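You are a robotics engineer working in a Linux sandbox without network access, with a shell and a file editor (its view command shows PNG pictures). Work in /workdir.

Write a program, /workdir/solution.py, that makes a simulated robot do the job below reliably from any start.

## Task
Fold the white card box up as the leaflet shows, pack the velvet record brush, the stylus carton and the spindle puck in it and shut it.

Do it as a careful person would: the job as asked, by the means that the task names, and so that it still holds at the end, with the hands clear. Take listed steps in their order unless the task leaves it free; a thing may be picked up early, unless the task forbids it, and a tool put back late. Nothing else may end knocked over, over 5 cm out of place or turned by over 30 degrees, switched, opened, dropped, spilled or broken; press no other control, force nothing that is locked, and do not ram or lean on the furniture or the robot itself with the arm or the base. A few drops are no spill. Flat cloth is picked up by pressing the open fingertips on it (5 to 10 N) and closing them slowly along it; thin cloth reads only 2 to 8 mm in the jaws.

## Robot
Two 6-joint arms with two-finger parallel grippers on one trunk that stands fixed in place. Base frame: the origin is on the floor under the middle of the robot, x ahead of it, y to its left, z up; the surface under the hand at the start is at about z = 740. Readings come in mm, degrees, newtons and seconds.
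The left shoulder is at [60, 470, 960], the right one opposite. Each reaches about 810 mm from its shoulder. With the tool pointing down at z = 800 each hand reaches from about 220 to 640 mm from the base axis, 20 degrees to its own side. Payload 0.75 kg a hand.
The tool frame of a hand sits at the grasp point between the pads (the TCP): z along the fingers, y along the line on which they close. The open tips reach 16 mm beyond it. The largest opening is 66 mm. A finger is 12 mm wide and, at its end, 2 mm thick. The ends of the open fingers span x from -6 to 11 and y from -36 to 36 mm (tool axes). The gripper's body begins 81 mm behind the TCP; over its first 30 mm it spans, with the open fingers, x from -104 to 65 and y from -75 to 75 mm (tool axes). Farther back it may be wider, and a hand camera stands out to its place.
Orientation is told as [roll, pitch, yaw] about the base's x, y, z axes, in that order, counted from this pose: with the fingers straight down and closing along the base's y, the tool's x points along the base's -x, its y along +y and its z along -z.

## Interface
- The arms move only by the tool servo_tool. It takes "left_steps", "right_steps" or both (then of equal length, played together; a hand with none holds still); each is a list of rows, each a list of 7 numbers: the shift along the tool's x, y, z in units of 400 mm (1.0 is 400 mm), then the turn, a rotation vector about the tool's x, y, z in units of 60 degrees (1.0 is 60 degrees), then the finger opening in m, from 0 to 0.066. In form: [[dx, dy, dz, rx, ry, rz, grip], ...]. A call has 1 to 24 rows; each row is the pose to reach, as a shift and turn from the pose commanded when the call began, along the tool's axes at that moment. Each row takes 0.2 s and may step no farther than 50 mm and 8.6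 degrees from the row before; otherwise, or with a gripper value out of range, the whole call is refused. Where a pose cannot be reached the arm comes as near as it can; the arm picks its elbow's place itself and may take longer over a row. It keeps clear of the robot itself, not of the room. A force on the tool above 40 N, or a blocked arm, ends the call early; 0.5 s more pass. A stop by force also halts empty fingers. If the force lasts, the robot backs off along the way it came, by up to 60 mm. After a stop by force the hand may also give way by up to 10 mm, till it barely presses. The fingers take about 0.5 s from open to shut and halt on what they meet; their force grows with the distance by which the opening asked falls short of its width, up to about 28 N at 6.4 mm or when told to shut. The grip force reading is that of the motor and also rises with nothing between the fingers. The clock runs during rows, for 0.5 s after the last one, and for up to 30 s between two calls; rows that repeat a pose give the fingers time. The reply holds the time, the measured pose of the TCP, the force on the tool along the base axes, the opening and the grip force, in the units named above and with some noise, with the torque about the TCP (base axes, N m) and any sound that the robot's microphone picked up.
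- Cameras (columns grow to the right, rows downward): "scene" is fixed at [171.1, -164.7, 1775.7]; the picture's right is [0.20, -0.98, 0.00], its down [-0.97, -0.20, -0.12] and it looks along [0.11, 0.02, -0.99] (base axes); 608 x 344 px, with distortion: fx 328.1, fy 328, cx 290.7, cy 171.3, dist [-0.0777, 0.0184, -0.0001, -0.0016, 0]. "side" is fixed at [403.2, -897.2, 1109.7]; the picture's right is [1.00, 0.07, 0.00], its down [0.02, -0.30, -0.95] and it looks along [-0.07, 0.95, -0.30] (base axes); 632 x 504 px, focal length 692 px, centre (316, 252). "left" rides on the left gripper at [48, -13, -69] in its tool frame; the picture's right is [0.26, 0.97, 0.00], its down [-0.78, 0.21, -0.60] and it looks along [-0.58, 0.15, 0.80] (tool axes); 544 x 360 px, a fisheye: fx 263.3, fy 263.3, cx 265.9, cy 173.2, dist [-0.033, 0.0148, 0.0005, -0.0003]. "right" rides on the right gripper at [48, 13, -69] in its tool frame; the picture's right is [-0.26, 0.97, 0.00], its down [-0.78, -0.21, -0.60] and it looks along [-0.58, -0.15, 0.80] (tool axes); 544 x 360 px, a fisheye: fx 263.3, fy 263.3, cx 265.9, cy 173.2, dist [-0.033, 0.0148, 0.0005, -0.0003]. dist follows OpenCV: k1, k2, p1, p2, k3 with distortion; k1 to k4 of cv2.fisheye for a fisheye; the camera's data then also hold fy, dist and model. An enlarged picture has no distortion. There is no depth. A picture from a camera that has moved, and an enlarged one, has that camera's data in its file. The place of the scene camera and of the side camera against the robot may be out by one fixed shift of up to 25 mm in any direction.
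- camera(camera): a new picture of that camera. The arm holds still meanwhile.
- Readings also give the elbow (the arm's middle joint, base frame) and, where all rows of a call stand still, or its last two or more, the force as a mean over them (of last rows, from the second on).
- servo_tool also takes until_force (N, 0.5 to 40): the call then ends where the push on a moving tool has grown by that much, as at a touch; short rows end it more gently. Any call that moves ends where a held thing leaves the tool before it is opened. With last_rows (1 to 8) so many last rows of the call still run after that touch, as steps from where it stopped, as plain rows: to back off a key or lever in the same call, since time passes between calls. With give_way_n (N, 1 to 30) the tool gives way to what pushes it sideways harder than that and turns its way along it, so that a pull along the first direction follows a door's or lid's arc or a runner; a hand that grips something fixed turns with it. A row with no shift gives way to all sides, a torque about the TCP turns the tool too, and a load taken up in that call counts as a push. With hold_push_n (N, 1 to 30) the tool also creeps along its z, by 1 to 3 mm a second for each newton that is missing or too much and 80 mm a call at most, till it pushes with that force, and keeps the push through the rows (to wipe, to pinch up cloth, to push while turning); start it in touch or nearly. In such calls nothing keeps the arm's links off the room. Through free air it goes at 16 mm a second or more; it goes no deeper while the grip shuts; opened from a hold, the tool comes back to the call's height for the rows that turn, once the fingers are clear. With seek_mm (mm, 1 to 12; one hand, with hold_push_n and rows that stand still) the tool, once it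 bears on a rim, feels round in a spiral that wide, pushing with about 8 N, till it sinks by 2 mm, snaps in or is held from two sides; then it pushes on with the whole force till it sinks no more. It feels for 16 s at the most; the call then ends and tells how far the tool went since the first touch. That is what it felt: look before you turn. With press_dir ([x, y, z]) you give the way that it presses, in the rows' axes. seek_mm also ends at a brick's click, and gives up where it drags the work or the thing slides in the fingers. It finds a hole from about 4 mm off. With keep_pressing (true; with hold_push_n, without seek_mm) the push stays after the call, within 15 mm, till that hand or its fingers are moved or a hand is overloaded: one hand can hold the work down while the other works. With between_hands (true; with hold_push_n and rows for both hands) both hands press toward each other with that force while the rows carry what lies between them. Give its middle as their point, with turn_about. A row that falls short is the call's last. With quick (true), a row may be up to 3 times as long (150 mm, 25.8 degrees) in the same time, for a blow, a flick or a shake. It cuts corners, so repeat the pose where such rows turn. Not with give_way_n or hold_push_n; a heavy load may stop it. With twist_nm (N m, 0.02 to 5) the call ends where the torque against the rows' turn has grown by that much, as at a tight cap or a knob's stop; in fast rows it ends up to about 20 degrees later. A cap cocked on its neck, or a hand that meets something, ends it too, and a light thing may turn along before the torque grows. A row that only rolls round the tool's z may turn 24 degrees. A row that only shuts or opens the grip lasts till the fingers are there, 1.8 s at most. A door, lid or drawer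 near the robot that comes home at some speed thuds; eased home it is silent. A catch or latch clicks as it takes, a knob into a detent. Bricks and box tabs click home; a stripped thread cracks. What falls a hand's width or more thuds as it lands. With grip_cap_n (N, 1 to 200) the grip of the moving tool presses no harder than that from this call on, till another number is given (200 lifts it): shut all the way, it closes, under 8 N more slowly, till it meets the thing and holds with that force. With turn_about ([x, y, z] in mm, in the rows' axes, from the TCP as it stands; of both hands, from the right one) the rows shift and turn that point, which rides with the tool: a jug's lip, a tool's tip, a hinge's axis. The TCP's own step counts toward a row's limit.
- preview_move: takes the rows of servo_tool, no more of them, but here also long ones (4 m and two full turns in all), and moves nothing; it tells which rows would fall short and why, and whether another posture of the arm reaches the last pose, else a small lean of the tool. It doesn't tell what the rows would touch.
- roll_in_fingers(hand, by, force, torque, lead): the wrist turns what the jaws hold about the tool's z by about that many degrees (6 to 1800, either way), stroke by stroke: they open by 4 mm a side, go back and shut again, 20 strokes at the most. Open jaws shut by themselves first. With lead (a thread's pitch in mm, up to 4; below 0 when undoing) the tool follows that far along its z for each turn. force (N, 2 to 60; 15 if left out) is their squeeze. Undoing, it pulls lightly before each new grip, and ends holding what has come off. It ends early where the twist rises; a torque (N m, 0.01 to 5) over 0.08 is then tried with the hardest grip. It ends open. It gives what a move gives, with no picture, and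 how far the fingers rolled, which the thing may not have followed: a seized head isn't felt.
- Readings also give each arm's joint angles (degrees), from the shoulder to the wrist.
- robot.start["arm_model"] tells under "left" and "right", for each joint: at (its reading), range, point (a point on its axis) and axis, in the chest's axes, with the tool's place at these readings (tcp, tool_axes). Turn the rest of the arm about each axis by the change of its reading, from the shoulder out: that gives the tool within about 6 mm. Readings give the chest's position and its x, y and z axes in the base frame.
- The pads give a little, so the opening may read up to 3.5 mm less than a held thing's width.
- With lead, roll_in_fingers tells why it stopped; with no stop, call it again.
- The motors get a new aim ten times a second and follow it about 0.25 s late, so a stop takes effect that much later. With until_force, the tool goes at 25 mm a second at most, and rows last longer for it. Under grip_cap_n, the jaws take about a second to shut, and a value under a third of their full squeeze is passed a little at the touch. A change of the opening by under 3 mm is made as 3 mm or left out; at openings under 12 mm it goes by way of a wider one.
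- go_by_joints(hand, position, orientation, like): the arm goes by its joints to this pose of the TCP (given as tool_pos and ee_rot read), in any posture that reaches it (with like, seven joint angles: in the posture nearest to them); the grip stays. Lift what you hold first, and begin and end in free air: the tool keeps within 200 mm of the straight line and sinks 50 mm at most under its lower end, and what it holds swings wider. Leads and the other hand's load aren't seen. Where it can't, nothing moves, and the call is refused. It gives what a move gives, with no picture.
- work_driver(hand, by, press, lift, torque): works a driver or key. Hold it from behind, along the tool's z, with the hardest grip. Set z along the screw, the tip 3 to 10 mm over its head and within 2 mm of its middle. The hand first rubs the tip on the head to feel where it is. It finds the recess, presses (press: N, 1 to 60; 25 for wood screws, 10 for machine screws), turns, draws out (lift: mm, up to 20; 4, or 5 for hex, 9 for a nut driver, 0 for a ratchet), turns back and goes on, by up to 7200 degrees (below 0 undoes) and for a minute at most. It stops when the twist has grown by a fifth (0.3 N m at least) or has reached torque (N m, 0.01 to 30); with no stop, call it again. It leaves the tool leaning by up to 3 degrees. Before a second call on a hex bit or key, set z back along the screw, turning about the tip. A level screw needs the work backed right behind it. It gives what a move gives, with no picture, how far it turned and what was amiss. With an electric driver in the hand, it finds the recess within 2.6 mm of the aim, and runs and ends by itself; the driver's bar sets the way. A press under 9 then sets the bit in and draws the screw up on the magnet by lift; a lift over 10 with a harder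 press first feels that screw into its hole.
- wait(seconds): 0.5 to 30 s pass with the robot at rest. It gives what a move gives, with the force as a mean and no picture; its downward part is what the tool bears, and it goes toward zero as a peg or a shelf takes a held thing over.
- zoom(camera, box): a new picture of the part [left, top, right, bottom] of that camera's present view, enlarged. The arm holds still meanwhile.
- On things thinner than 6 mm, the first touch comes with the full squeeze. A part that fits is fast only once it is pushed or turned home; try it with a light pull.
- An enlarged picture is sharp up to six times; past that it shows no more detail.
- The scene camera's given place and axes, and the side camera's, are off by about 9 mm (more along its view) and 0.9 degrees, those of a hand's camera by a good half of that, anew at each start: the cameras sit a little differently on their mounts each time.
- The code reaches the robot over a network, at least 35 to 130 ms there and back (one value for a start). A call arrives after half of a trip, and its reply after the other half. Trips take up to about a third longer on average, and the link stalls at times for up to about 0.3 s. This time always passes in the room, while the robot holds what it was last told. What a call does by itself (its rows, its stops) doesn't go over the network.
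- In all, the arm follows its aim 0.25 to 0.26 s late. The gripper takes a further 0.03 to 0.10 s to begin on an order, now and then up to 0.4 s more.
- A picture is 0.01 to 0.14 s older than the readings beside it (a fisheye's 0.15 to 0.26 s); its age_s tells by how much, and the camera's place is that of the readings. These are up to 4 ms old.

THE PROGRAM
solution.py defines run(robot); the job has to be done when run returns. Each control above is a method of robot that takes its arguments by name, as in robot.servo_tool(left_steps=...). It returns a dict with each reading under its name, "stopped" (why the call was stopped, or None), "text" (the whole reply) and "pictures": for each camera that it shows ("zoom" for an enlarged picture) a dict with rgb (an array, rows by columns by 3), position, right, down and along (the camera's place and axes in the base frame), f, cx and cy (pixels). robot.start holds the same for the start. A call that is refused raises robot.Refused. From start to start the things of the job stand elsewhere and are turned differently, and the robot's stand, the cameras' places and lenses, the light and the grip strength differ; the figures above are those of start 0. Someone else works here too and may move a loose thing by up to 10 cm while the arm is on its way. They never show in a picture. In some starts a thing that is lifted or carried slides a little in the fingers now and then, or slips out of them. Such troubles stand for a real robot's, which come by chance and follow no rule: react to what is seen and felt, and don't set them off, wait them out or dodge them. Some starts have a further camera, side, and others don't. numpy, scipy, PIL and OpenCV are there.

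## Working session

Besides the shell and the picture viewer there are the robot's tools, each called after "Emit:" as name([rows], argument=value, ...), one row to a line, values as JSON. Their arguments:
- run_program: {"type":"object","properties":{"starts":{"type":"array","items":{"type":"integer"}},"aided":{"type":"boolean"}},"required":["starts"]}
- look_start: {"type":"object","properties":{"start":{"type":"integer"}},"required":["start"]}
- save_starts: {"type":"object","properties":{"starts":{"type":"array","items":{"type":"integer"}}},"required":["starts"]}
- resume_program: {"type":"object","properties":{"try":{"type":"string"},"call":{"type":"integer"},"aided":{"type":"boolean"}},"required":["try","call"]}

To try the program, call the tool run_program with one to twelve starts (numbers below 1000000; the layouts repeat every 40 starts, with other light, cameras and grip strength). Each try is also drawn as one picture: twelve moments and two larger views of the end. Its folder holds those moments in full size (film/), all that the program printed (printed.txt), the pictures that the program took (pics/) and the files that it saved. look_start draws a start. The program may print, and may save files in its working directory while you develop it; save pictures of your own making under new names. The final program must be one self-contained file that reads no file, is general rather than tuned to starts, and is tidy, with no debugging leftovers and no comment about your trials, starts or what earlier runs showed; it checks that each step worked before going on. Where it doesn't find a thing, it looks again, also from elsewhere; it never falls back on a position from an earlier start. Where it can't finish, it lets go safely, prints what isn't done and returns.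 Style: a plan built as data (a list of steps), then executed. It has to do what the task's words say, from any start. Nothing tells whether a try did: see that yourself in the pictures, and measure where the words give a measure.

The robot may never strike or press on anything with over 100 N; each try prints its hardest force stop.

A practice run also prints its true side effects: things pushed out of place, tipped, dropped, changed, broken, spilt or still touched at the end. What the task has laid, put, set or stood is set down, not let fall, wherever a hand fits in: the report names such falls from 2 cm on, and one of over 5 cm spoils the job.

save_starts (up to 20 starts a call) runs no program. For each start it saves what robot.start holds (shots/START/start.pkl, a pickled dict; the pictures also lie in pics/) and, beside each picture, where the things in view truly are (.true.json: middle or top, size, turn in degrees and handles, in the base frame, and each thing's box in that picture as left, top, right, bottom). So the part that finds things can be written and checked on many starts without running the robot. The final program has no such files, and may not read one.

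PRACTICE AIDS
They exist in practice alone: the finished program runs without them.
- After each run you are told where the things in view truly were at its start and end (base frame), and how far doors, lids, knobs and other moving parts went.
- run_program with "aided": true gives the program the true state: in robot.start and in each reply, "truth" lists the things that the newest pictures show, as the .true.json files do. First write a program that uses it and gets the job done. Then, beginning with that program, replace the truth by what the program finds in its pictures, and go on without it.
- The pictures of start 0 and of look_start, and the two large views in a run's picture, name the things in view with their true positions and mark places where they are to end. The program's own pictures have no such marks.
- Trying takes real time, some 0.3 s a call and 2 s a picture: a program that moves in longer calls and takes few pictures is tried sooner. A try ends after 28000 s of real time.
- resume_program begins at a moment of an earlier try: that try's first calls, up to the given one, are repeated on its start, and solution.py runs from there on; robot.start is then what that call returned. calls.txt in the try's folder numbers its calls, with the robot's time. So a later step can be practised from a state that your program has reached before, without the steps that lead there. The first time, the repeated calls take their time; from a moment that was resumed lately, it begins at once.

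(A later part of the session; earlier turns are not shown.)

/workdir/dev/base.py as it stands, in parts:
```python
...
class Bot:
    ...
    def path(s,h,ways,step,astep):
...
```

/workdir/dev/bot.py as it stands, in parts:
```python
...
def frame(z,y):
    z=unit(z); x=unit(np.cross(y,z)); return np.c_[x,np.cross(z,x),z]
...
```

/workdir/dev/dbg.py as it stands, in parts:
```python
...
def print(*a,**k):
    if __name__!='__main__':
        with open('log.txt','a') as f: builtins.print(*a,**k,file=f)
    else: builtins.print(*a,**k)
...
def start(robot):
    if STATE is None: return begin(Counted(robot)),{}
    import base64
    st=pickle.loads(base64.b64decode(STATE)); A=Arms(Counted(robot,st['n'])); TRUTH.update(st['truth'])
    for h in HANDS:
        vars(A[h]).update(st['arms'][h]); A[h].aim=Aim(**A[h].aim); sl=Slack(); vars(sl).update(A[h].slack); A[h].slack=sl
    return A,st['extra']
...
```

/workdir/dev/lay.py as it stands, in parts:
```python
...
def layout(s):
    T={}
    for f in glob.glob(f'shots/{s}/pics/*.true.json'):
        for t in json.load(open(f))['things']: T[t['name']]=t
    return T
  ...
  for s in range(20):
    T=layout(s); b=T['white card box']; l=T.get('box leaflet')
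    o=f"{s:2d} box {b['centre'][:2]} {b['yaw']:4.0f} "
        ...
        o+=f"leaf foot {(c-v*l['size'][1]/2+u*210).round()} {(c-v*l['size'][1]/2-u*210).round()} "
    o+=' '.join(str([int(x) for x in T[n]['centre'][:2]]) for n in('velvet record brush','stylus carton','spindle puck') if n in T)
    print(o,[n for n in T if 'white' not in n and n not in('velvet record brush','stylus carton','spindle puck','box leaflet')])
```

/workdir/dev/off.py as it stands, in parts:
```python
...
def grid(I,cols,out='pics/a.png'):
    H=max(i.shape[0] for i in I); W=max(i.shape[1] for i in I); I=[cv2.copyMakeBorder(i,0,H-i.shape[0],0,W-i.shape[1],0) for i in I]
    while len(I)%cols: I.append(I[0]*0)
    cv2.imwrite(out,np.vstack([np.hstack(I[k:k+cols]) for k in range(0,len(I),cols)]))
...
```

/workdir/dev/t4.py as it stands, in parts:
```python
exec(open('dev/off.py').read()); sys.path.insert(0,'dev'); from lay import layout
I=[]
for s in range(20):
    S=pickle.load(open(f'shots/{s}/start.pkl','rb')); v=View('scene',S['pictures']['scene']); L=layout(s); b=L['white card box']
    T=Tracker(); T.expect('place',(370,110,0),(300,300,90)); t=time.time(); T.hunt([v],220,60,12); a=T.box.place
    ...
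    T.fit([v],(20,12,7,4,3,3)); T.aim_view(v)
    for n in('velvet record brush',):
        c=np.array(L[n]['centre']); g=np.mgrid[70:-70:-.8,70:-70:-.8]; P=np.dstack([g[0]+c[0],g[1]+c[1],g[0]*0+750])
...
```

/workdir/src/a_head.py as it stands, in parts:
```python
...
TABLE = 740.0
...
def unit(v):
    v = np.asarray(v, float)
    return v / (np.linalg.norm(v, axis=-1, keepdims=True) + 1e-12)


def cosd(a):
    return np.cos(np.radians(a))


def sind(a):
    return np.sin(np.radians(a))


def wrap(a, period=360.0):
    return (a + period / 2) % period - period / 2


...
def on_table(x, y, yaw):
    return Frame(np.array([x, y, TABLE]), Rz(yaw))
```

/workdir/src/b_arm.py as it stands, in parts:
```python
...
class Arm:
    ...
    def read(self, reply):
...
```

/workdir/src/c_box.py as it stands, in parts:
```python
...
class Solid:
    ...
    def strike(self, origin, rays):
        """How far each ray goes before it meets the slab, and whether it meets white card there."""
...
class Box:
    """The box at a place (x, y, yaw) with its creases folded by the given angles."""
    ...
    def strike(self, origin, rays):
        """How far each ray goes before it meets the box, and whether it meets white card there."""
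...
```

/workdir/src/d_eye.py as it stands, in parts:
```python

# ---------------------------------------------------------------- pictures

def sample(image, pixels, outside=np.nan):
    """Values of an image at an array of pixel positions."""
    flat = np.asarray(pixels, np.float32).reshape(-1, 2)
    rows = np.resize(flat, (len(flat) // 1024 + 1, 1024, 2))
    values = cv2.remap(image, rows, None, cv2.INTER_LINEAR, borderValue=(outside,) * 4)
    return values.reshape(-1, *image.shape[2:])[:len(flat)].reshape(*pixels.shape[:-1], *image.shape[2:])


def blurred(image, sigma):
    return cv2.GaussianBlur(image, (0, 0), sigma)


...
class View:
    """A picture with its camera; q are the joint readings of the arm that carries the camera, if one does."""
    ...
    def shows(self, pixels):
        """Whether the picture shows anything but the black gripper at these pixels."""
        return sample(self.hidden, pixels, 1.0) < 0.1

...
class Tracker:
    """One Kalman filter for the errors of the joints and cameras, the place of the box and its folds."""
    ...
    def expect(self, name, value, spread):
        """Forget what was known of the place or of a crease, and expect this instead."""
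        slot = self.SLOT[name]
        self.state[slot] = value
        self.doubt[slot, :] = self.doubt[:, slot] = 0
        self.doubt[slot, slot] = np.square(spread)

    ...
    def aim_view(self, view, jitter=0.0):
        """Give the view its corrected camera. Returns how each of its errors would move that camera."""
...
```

View /workdir/pics/a.png

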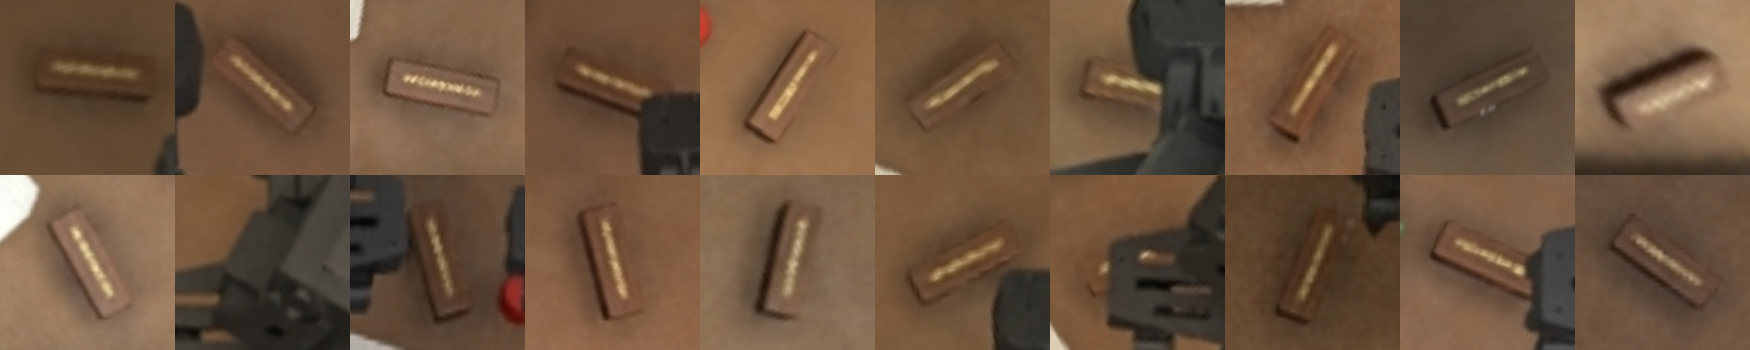

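```bash
cd /workdir; cat > src/e_room.py <<'E'

# ---------------------------------------------------------------- the table and the things on it

class Chart:
    """A view redrawn from above for one level: rows run along x, columns along y."""

    def __init__(self, view, low, high, level, cell):
        self.low, self.cell = np.array(low, float), cell
        x, y = np.mgrid[low[0]:high[0]:cell, low[1]:high[1]:cell]
        self.points = np.dstack([x, y, np.full_like(x, TABLE + level, float)])
        pixels = view.pixels(self.points)
        self.rgb = sample(view.rgb, pixels, 0.0)
        self.pale = sample(view.pale, pixels, 0.0)
        self.seen = np.isfinite(sample(view.pale, pixels))
        self.clear = view.shows(pixels)

    def disc(self, size):
        return disc(int(size / self.cell) | 1)

    def value(self, image, points, outside):
        return sample(image, ((points[..., :2] - self.low) / self.cell)[..., ::-1], outside)


def gold_lettering(chart):
    red, green, blue = cv2.split(chart.rgb)
    ground = cv2.morphologyEx(chart.rgb, cv2.MORPH_OPEN, chart.disc(15))
    return (green > 1.25 * ground[..., 1] + 12) & (ground[..., 0] > 1.25 * ground[..., 2]) & (green > 1.08 * blue)


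def green_card(chart):
    red, green, blue = cv2.split(chart.rgb)
    return (green > 1.1 * red + 4) & (green > 1.1 * blue + 4)


def red_plastic(chart):
    red, green, blue = cv2.split(chart.rgb)
    return (red - 2 * green + blue > 0.28 * red + 10) & (red > 1.25 * blue)


@dataclass(eq=False)
class Item:
    """A thing to be packed. It is known by a coloured mark of some length and width at some height."""
    name: str
    size: tuple
    mark: callable
    mark_size: tuple
    squeeze: float
    berth: tuple                    # its place (x, y, yaw) in the box
    place: np.ndarray = None        # its place on the table
    packed: bool = False

    @property
    def round(self):
        return self.size[0] == self.size[1]

    def outline(self, place=None, room=(0, 0)):
        """Points round its foot, with some room added along and across it."""
        half = np.array(self.size[:2]) / 2 + room
        ring = unit(np.c_[cosd(np.arange(0, 360, 15)), sind(np.arange(0, 360, 15))])
        ring = ring if self.round and not any(room) else ring / abs(ring).max(1, keepdims=True)
        return on_table(*(self.place if place is None else place))(np.c_[ring * half, np.zeros(len(ring))])

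    def find(self, view, low, high, lift=0.0):
        """Its place (x, y, yaw) as the view shows it within a rectangle of the table, or None."""
        length, width, height = self.mark_size
        chart = Chart(view, low, high, height + lift, 1.0)
        chart.rgb = blurred(chart.rgb, 0.8)
        mask = cv2.morphologyEx(self.mark(chart).astype(np.uint8), cv2.MORPH_CLOSE, chart.disc(7))
        best, least = None, 1.0
        for contour in cv2.findContours(mask, cv2.RETR_EXTERNAL, cv2.CHAIN_APPROX_NONE)[0]:
            middle, sides, angle = cv2.minAreaRect(contour[..., ::-1])
            misfit = np.hypot((max(sides) - length) / 17, (min(sides) - width) / 15)
            filled = cv2.contourArea(cv2.convexHull(contour)) / (sides[0] * sides[1] + 1)
            if misfit < least and filled > 0.6:
                best, least = np.r_[chart.low + middle, wrap(angle + 90 * (sides[1] > sides[0]), 180)], misfit
        return best


def make_items():
    return [Item("velvet record brush", (90, 30, 20), gold_lettering, (62, 8, 20), 10, (0, 30, 0)),
            Item("stylus carton", (52, 38, 18), green_card, (54, 40, 9), 6, (-30, -28, 90)),
            Item("spindle puck", (38, 38, 17), red_plastic, (40, 39, 9), 10, (32, -28, 90))]


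class Room:
    """The table's near and right edges and the leaflet that stands on it, as a view from above shows them."""

    LEAFLET_LEAN = 0.5              # how far the leaflet falls back for each mm of height

    def __init__(self, view, box):
        chart = self.chart = Chart(view, (150, -600), (900, 650), 0, 3.0)
        x, y = chart.points[:, 0, 0], chart.points[0, :, 1]
        rays = unit(chart.points - view.frame.origin).reshape(-1, 3)
        blank = np.isfinite(box.strike(view.frame.origin, rays)[0]).reshape(chart.seen.shape)
        free = cv2.erode((chart.seen & ~blank).astype(np.uint8), chart.disc(22)) > 0
        tone = blurred(np.log(chart.rgb + 10), 1.0)

        def edge(axis, along, start, band):
            """The first long straight line across the table from a start on down an axis."""
            change = np.ma.array(abs(np.gradient(tone, axis=axis)).max(2), mask=~(free & band))
            lines = np.ma.median(change, axis=1 - axis).filled(0) > 0.022
            return along[lines & (along < start)].max(initial=along[0])

        self.right = edge(1, y, min(box.place[1] - 250, -150), (abs(x - 470) < 130)[:, None])
        self.near = edge(0, x, 400, ((y > self.right + 20) & (y < 400))[None, :])
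        table = np.median(chart.pale[(abs(x - 470) < 130)[:, None] & (y > self.right) & (y < 0) & free])
        paper = (chart.pale > (table + 0.75) / 2) & free & (x > 440)[:, None] & (y > self.right + 30)
        paper = cv2.morphologyEx(paper.astype(np.uint8), cv2.MORPH_CLOSE, chart.disc(15))
        paper = cv2.morphologyEx(paper, cv2.MORPH_OPEN, chart.disc(45))
        paper = np.maximum.accumulate(paper, axis=0)
        outside, inside = (cv2.distanceTransform(mask, cv2.DIST_L2, 5) for mask in (1 - paper, paper))
        self.gap = np.minimum(outside - inside, 300) * chart.cell

    def leaflet_gap(self, points):
        """How far points lie from the leaflet."""
        return self.chart.value(self.gap, points - (points[..., 2:] - TABLE) * self.LEAFLET_LEAN * X, 300.0)

    def edge_gap(self, points):
        """How far points lie inside the table's edges."""
        return np.minimum(points[..., 0] - self.near, points[..., 1] - self.right)

E
cat > dev/t5.py <<'E'
exec(open('dev/off.py').read()); sys.path.insert(0,'dev'); from lay import layout
I=[]
for s in range(20):
    S=pickle.load(open(f'shots/{s}/start.pkl','rb')); v=View('scene',S['pictures']['scene']); L=layout(s); b=L['white card box']
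    T=Tracker(); T.expect('place',[*b['centre'][:2],b['yaw']],(1,1,.5))
    T.fit([v],(20,12,7,4,3,3)); T.aim_view(v); t=time.time(); room=Room(v,T.box); o=f'{s} near {room.near} right {room.right} '
    im=np.clip(room.chart.rgb[:,:,::-1],0,255).astype(np.uint8).copy(); im=(255*(im/255.)**.7).astype(np.uint8)
    im[abs(room.gap)<3.1]=(0,0,255); im[int((room.near-150)/3)]=(0,255,0); im[:,int((room.right+600)/3)]=(0,255,0)
    for it in make_items():
        p=it.find(v,(180,room.right),(720,250)); c=L[it.name]
        o+=f"{it.name[:4]} {None if p is None else np.r_[p[:2]-c['centre'][:2],wrap(p[2]-c['yaw'],180)].round()} "
        if p is not None: cv2.polylines(im,[((it.outline(p)[:,:2]-room.chart.low)/3)[:,::-1].astype(np.int32)],True,(255,0,0))
    print(o,round(time.time()-t,1),L.get('box leaflet',{}).get('tilt')); I.append(cv2.resize(im[::-1,::-1],None,fx=.92,fy=.92))
grid(I,5)
E
python3 dev/t5.py
```

```text
0 near 189.0 right -480.0 velv [10. -5.  0.] styl [ 2. -6.  2.] spin [ -9.  -7. -84.]  0.7 None
1 near 231.0 right -357.0 velv [ 2. -1. -1.] styl [ 3. -0. -2.] spin [ 2. -3. 46.]  0.6 None
2 near 390.0 right -249.0 velv [ 1. -2.  0.] styl [ 2. -2.  1.] spin None  0.5 None
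3 near 399.0 right -153.0 velv [ 1.  0. -0.] styl None spin None  0.5 None
4 near 201.0 right -504.0 velv [ 0. -1. -1.] styl [ 1. -2.  0.] spin [  1.   0. -20.]  0.6 None
5 near 234.0 right -438.0 velv [ 2.  2. -0.] styl [4. 0. 1.] spin [  2.   0. -14.]  0.6 None
6 near 393.0 right -192.0 velv None styl [-2.  0.  0.] spin [  0.   0. -19.]  0.5 0
7 near 204.0 right -180.0 velv [ 2.  0. -0.] styl None spin None  0.5 None
8 near 201.0 right -453.0 velv [-1.  0. -0.] styl [ 0. -1. -1.] spin [ -1.  -0. -46.]  0.6 None
9 near 204.0 right -501.0 velv None styl [-1. -2. -1.] spin [-0.  2. 48.]  0.6 None
10 near 207.0 right -504.0 velv [-1. -1. -0.] styl [ 2. -2.  1.] spin [  0.  -1. -57.]  0.6 None
11 near 399.0 right -177.0 velv [ 52. 311. -68.] styl None spin [ 0. -0. 29.]  0.6 None
12 near 207.0 right -354.0 velv [-0. -0. -0.] styl [-1. -1. -0.] spin [-3.  8.  7.]  0.6 None
13 near 204.0 right -399.0 velv [0. 3. 0.] styl [1. 1. 1.] spin [ -1.   2. -39.]  0.6 None
14 near 282.0 right -153.0 velv None styl [-1. -2.  1.] spin None  0.5 None
15 near 399.0 right -189.0 velv [-3.  3.  1.] styl [-2.  2. -0.] spin [-1. -1. -7.]  0.5 None
16 near 399.0 right -192.0 velv [  5. 252. -18.] styl None spin [ 2. -2. 59.]  0.5 None
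17 near 195.0 right -453.0 velv [-4.  1.  0.] styl [-1. -1.  1.] spin [ -3.   1. -82.]  0.6 None
18 near 207.0 right -315.0 velv [ 2.  1. -1.] styl [ 2. -0.  0.] spin [ 2. -0. 84.]  0.5 0
19 near 207.0 right -384.0 velv [-1. -1. -1.] styl [ 1. -2.  0.] spin [-1. -0. 31.]  0.6 None
```

View /workdir/pics/a.png

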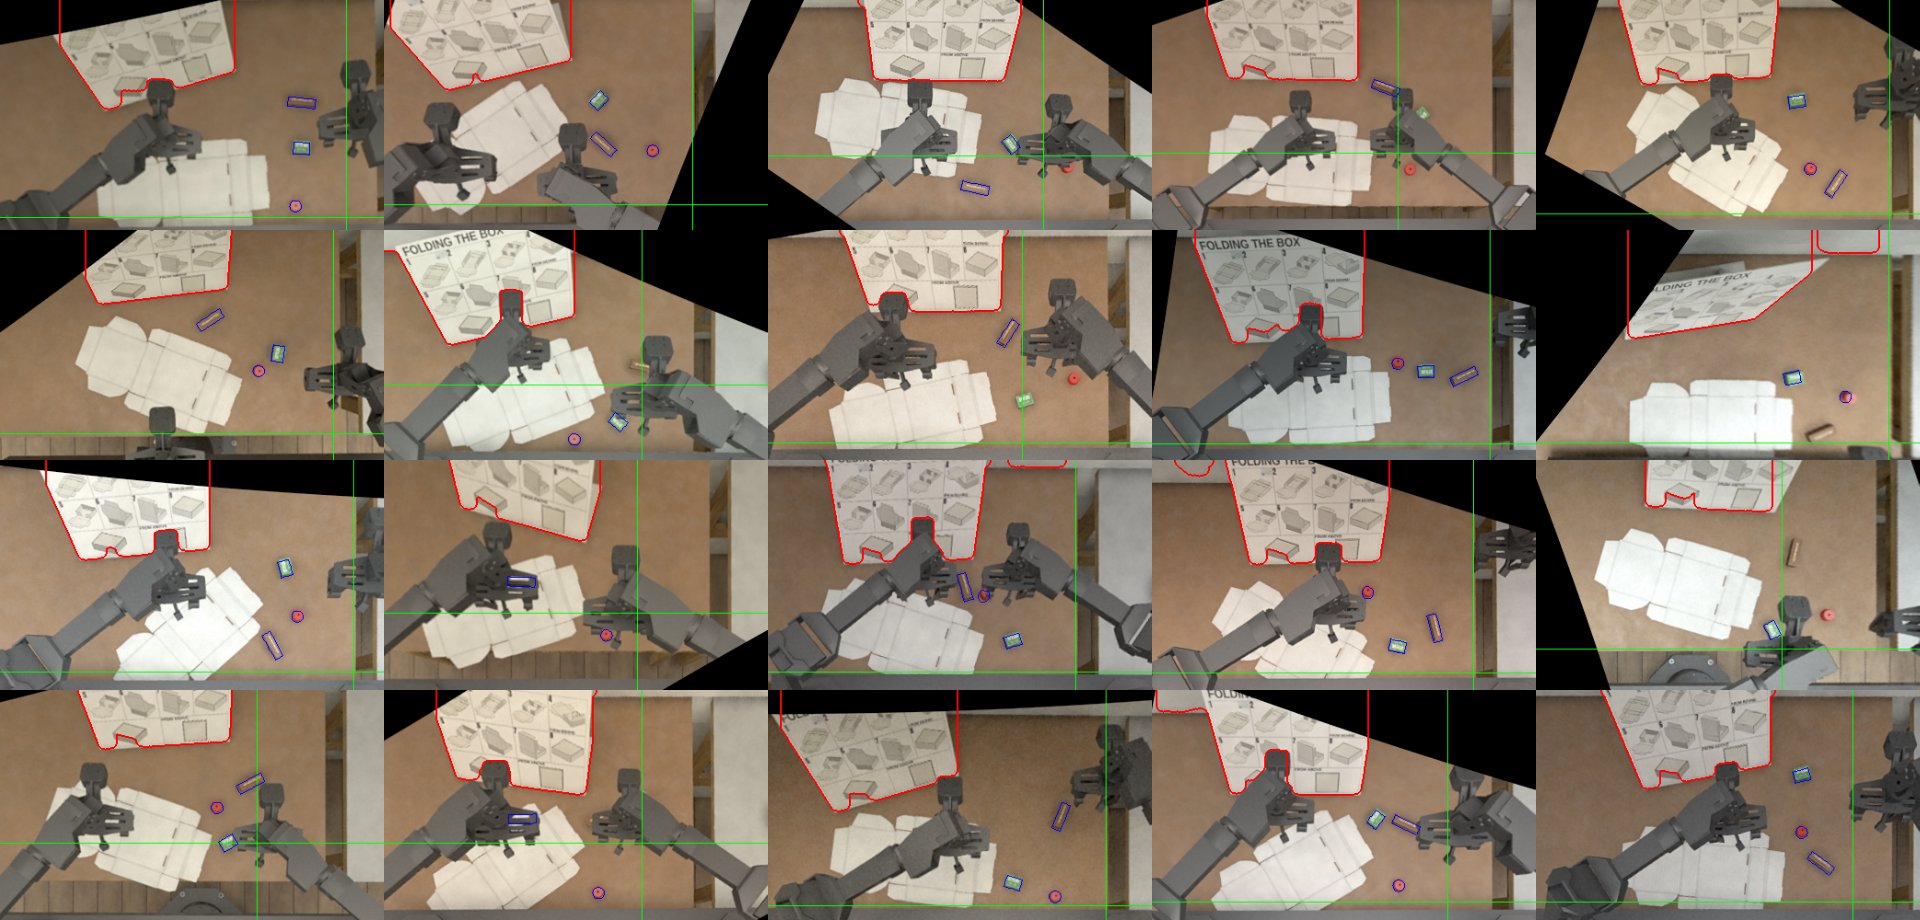

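```bash
cd /workdir; grep -h '!!\|STOPPED' runs/*/log.txt | cut -c1-220 | sed 's/[0-9.]\+/N/g' | sort | uniq -c | sort -rn | head -12; tail -3 runs/053_start8/calls.txt | cut -c1-300; python3 - <<'E'
import pickle
S=pickle.load(open('/workdir/shots/0/start.pkl','rb')); print(list(S.keys()))
E
```

```text
     36 !! left joints allow a turn about the tool's z of [N, -N]
     30 !! stops so far N, the hardest at N N
     21 !! left hand out of reach, approached as far as the arm can row N (row N: the arm would meet the robot's body; short by N mm and N degrees)
      6 STOPPED stopped in row N (left hand): the force on the tool passed its limit at N N (the readings are from after the stop); the commanded pose is now the measured one
      5 STOPPED stopped in row N (right hand): the force on the tool passed its limit at N N (the readings are from after the stop); the commanded pose is now the measured one
      1 STOPPED stopped in row N (left hand): the held thing left the tool; the commanded pose is now the measured one
      1 !! stopped in row N (left hand) the force on the tool passed its limit at N N (the readings are from after the stop); the commanded pose is now the measured one
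      1 !! right hand out of reach, approached as far as the arm can row N (row N: the arm can't take that pose from this posture; short by N mm and N degrees)
      1 !! left hand out of reach, approached as far as the arm can row N (row N: the arm can't take that pose from this posture; short by N mm and N degrees)
      1 !! heard click, click
418 914.2 s servo_tool
419 924.8 s wait
420 924.8 s camera
['stopped', 'text', 'time_s', 'left_tool_pos', 'left_ee_rot', 'left_wrist_force', 'left_torque', 'left_opening', 'left_finger_force', 'left_joint angles', 'left_elbow', 'right_tool_pos', 'right_ee_rot', 'right_wrist_force', 'right_torque', 'right_opening', 'right_finger_force', 'right_joint angles', 'right_elbow', 'chest position', 'chest axes', 'pictures', 'arm_model']
```

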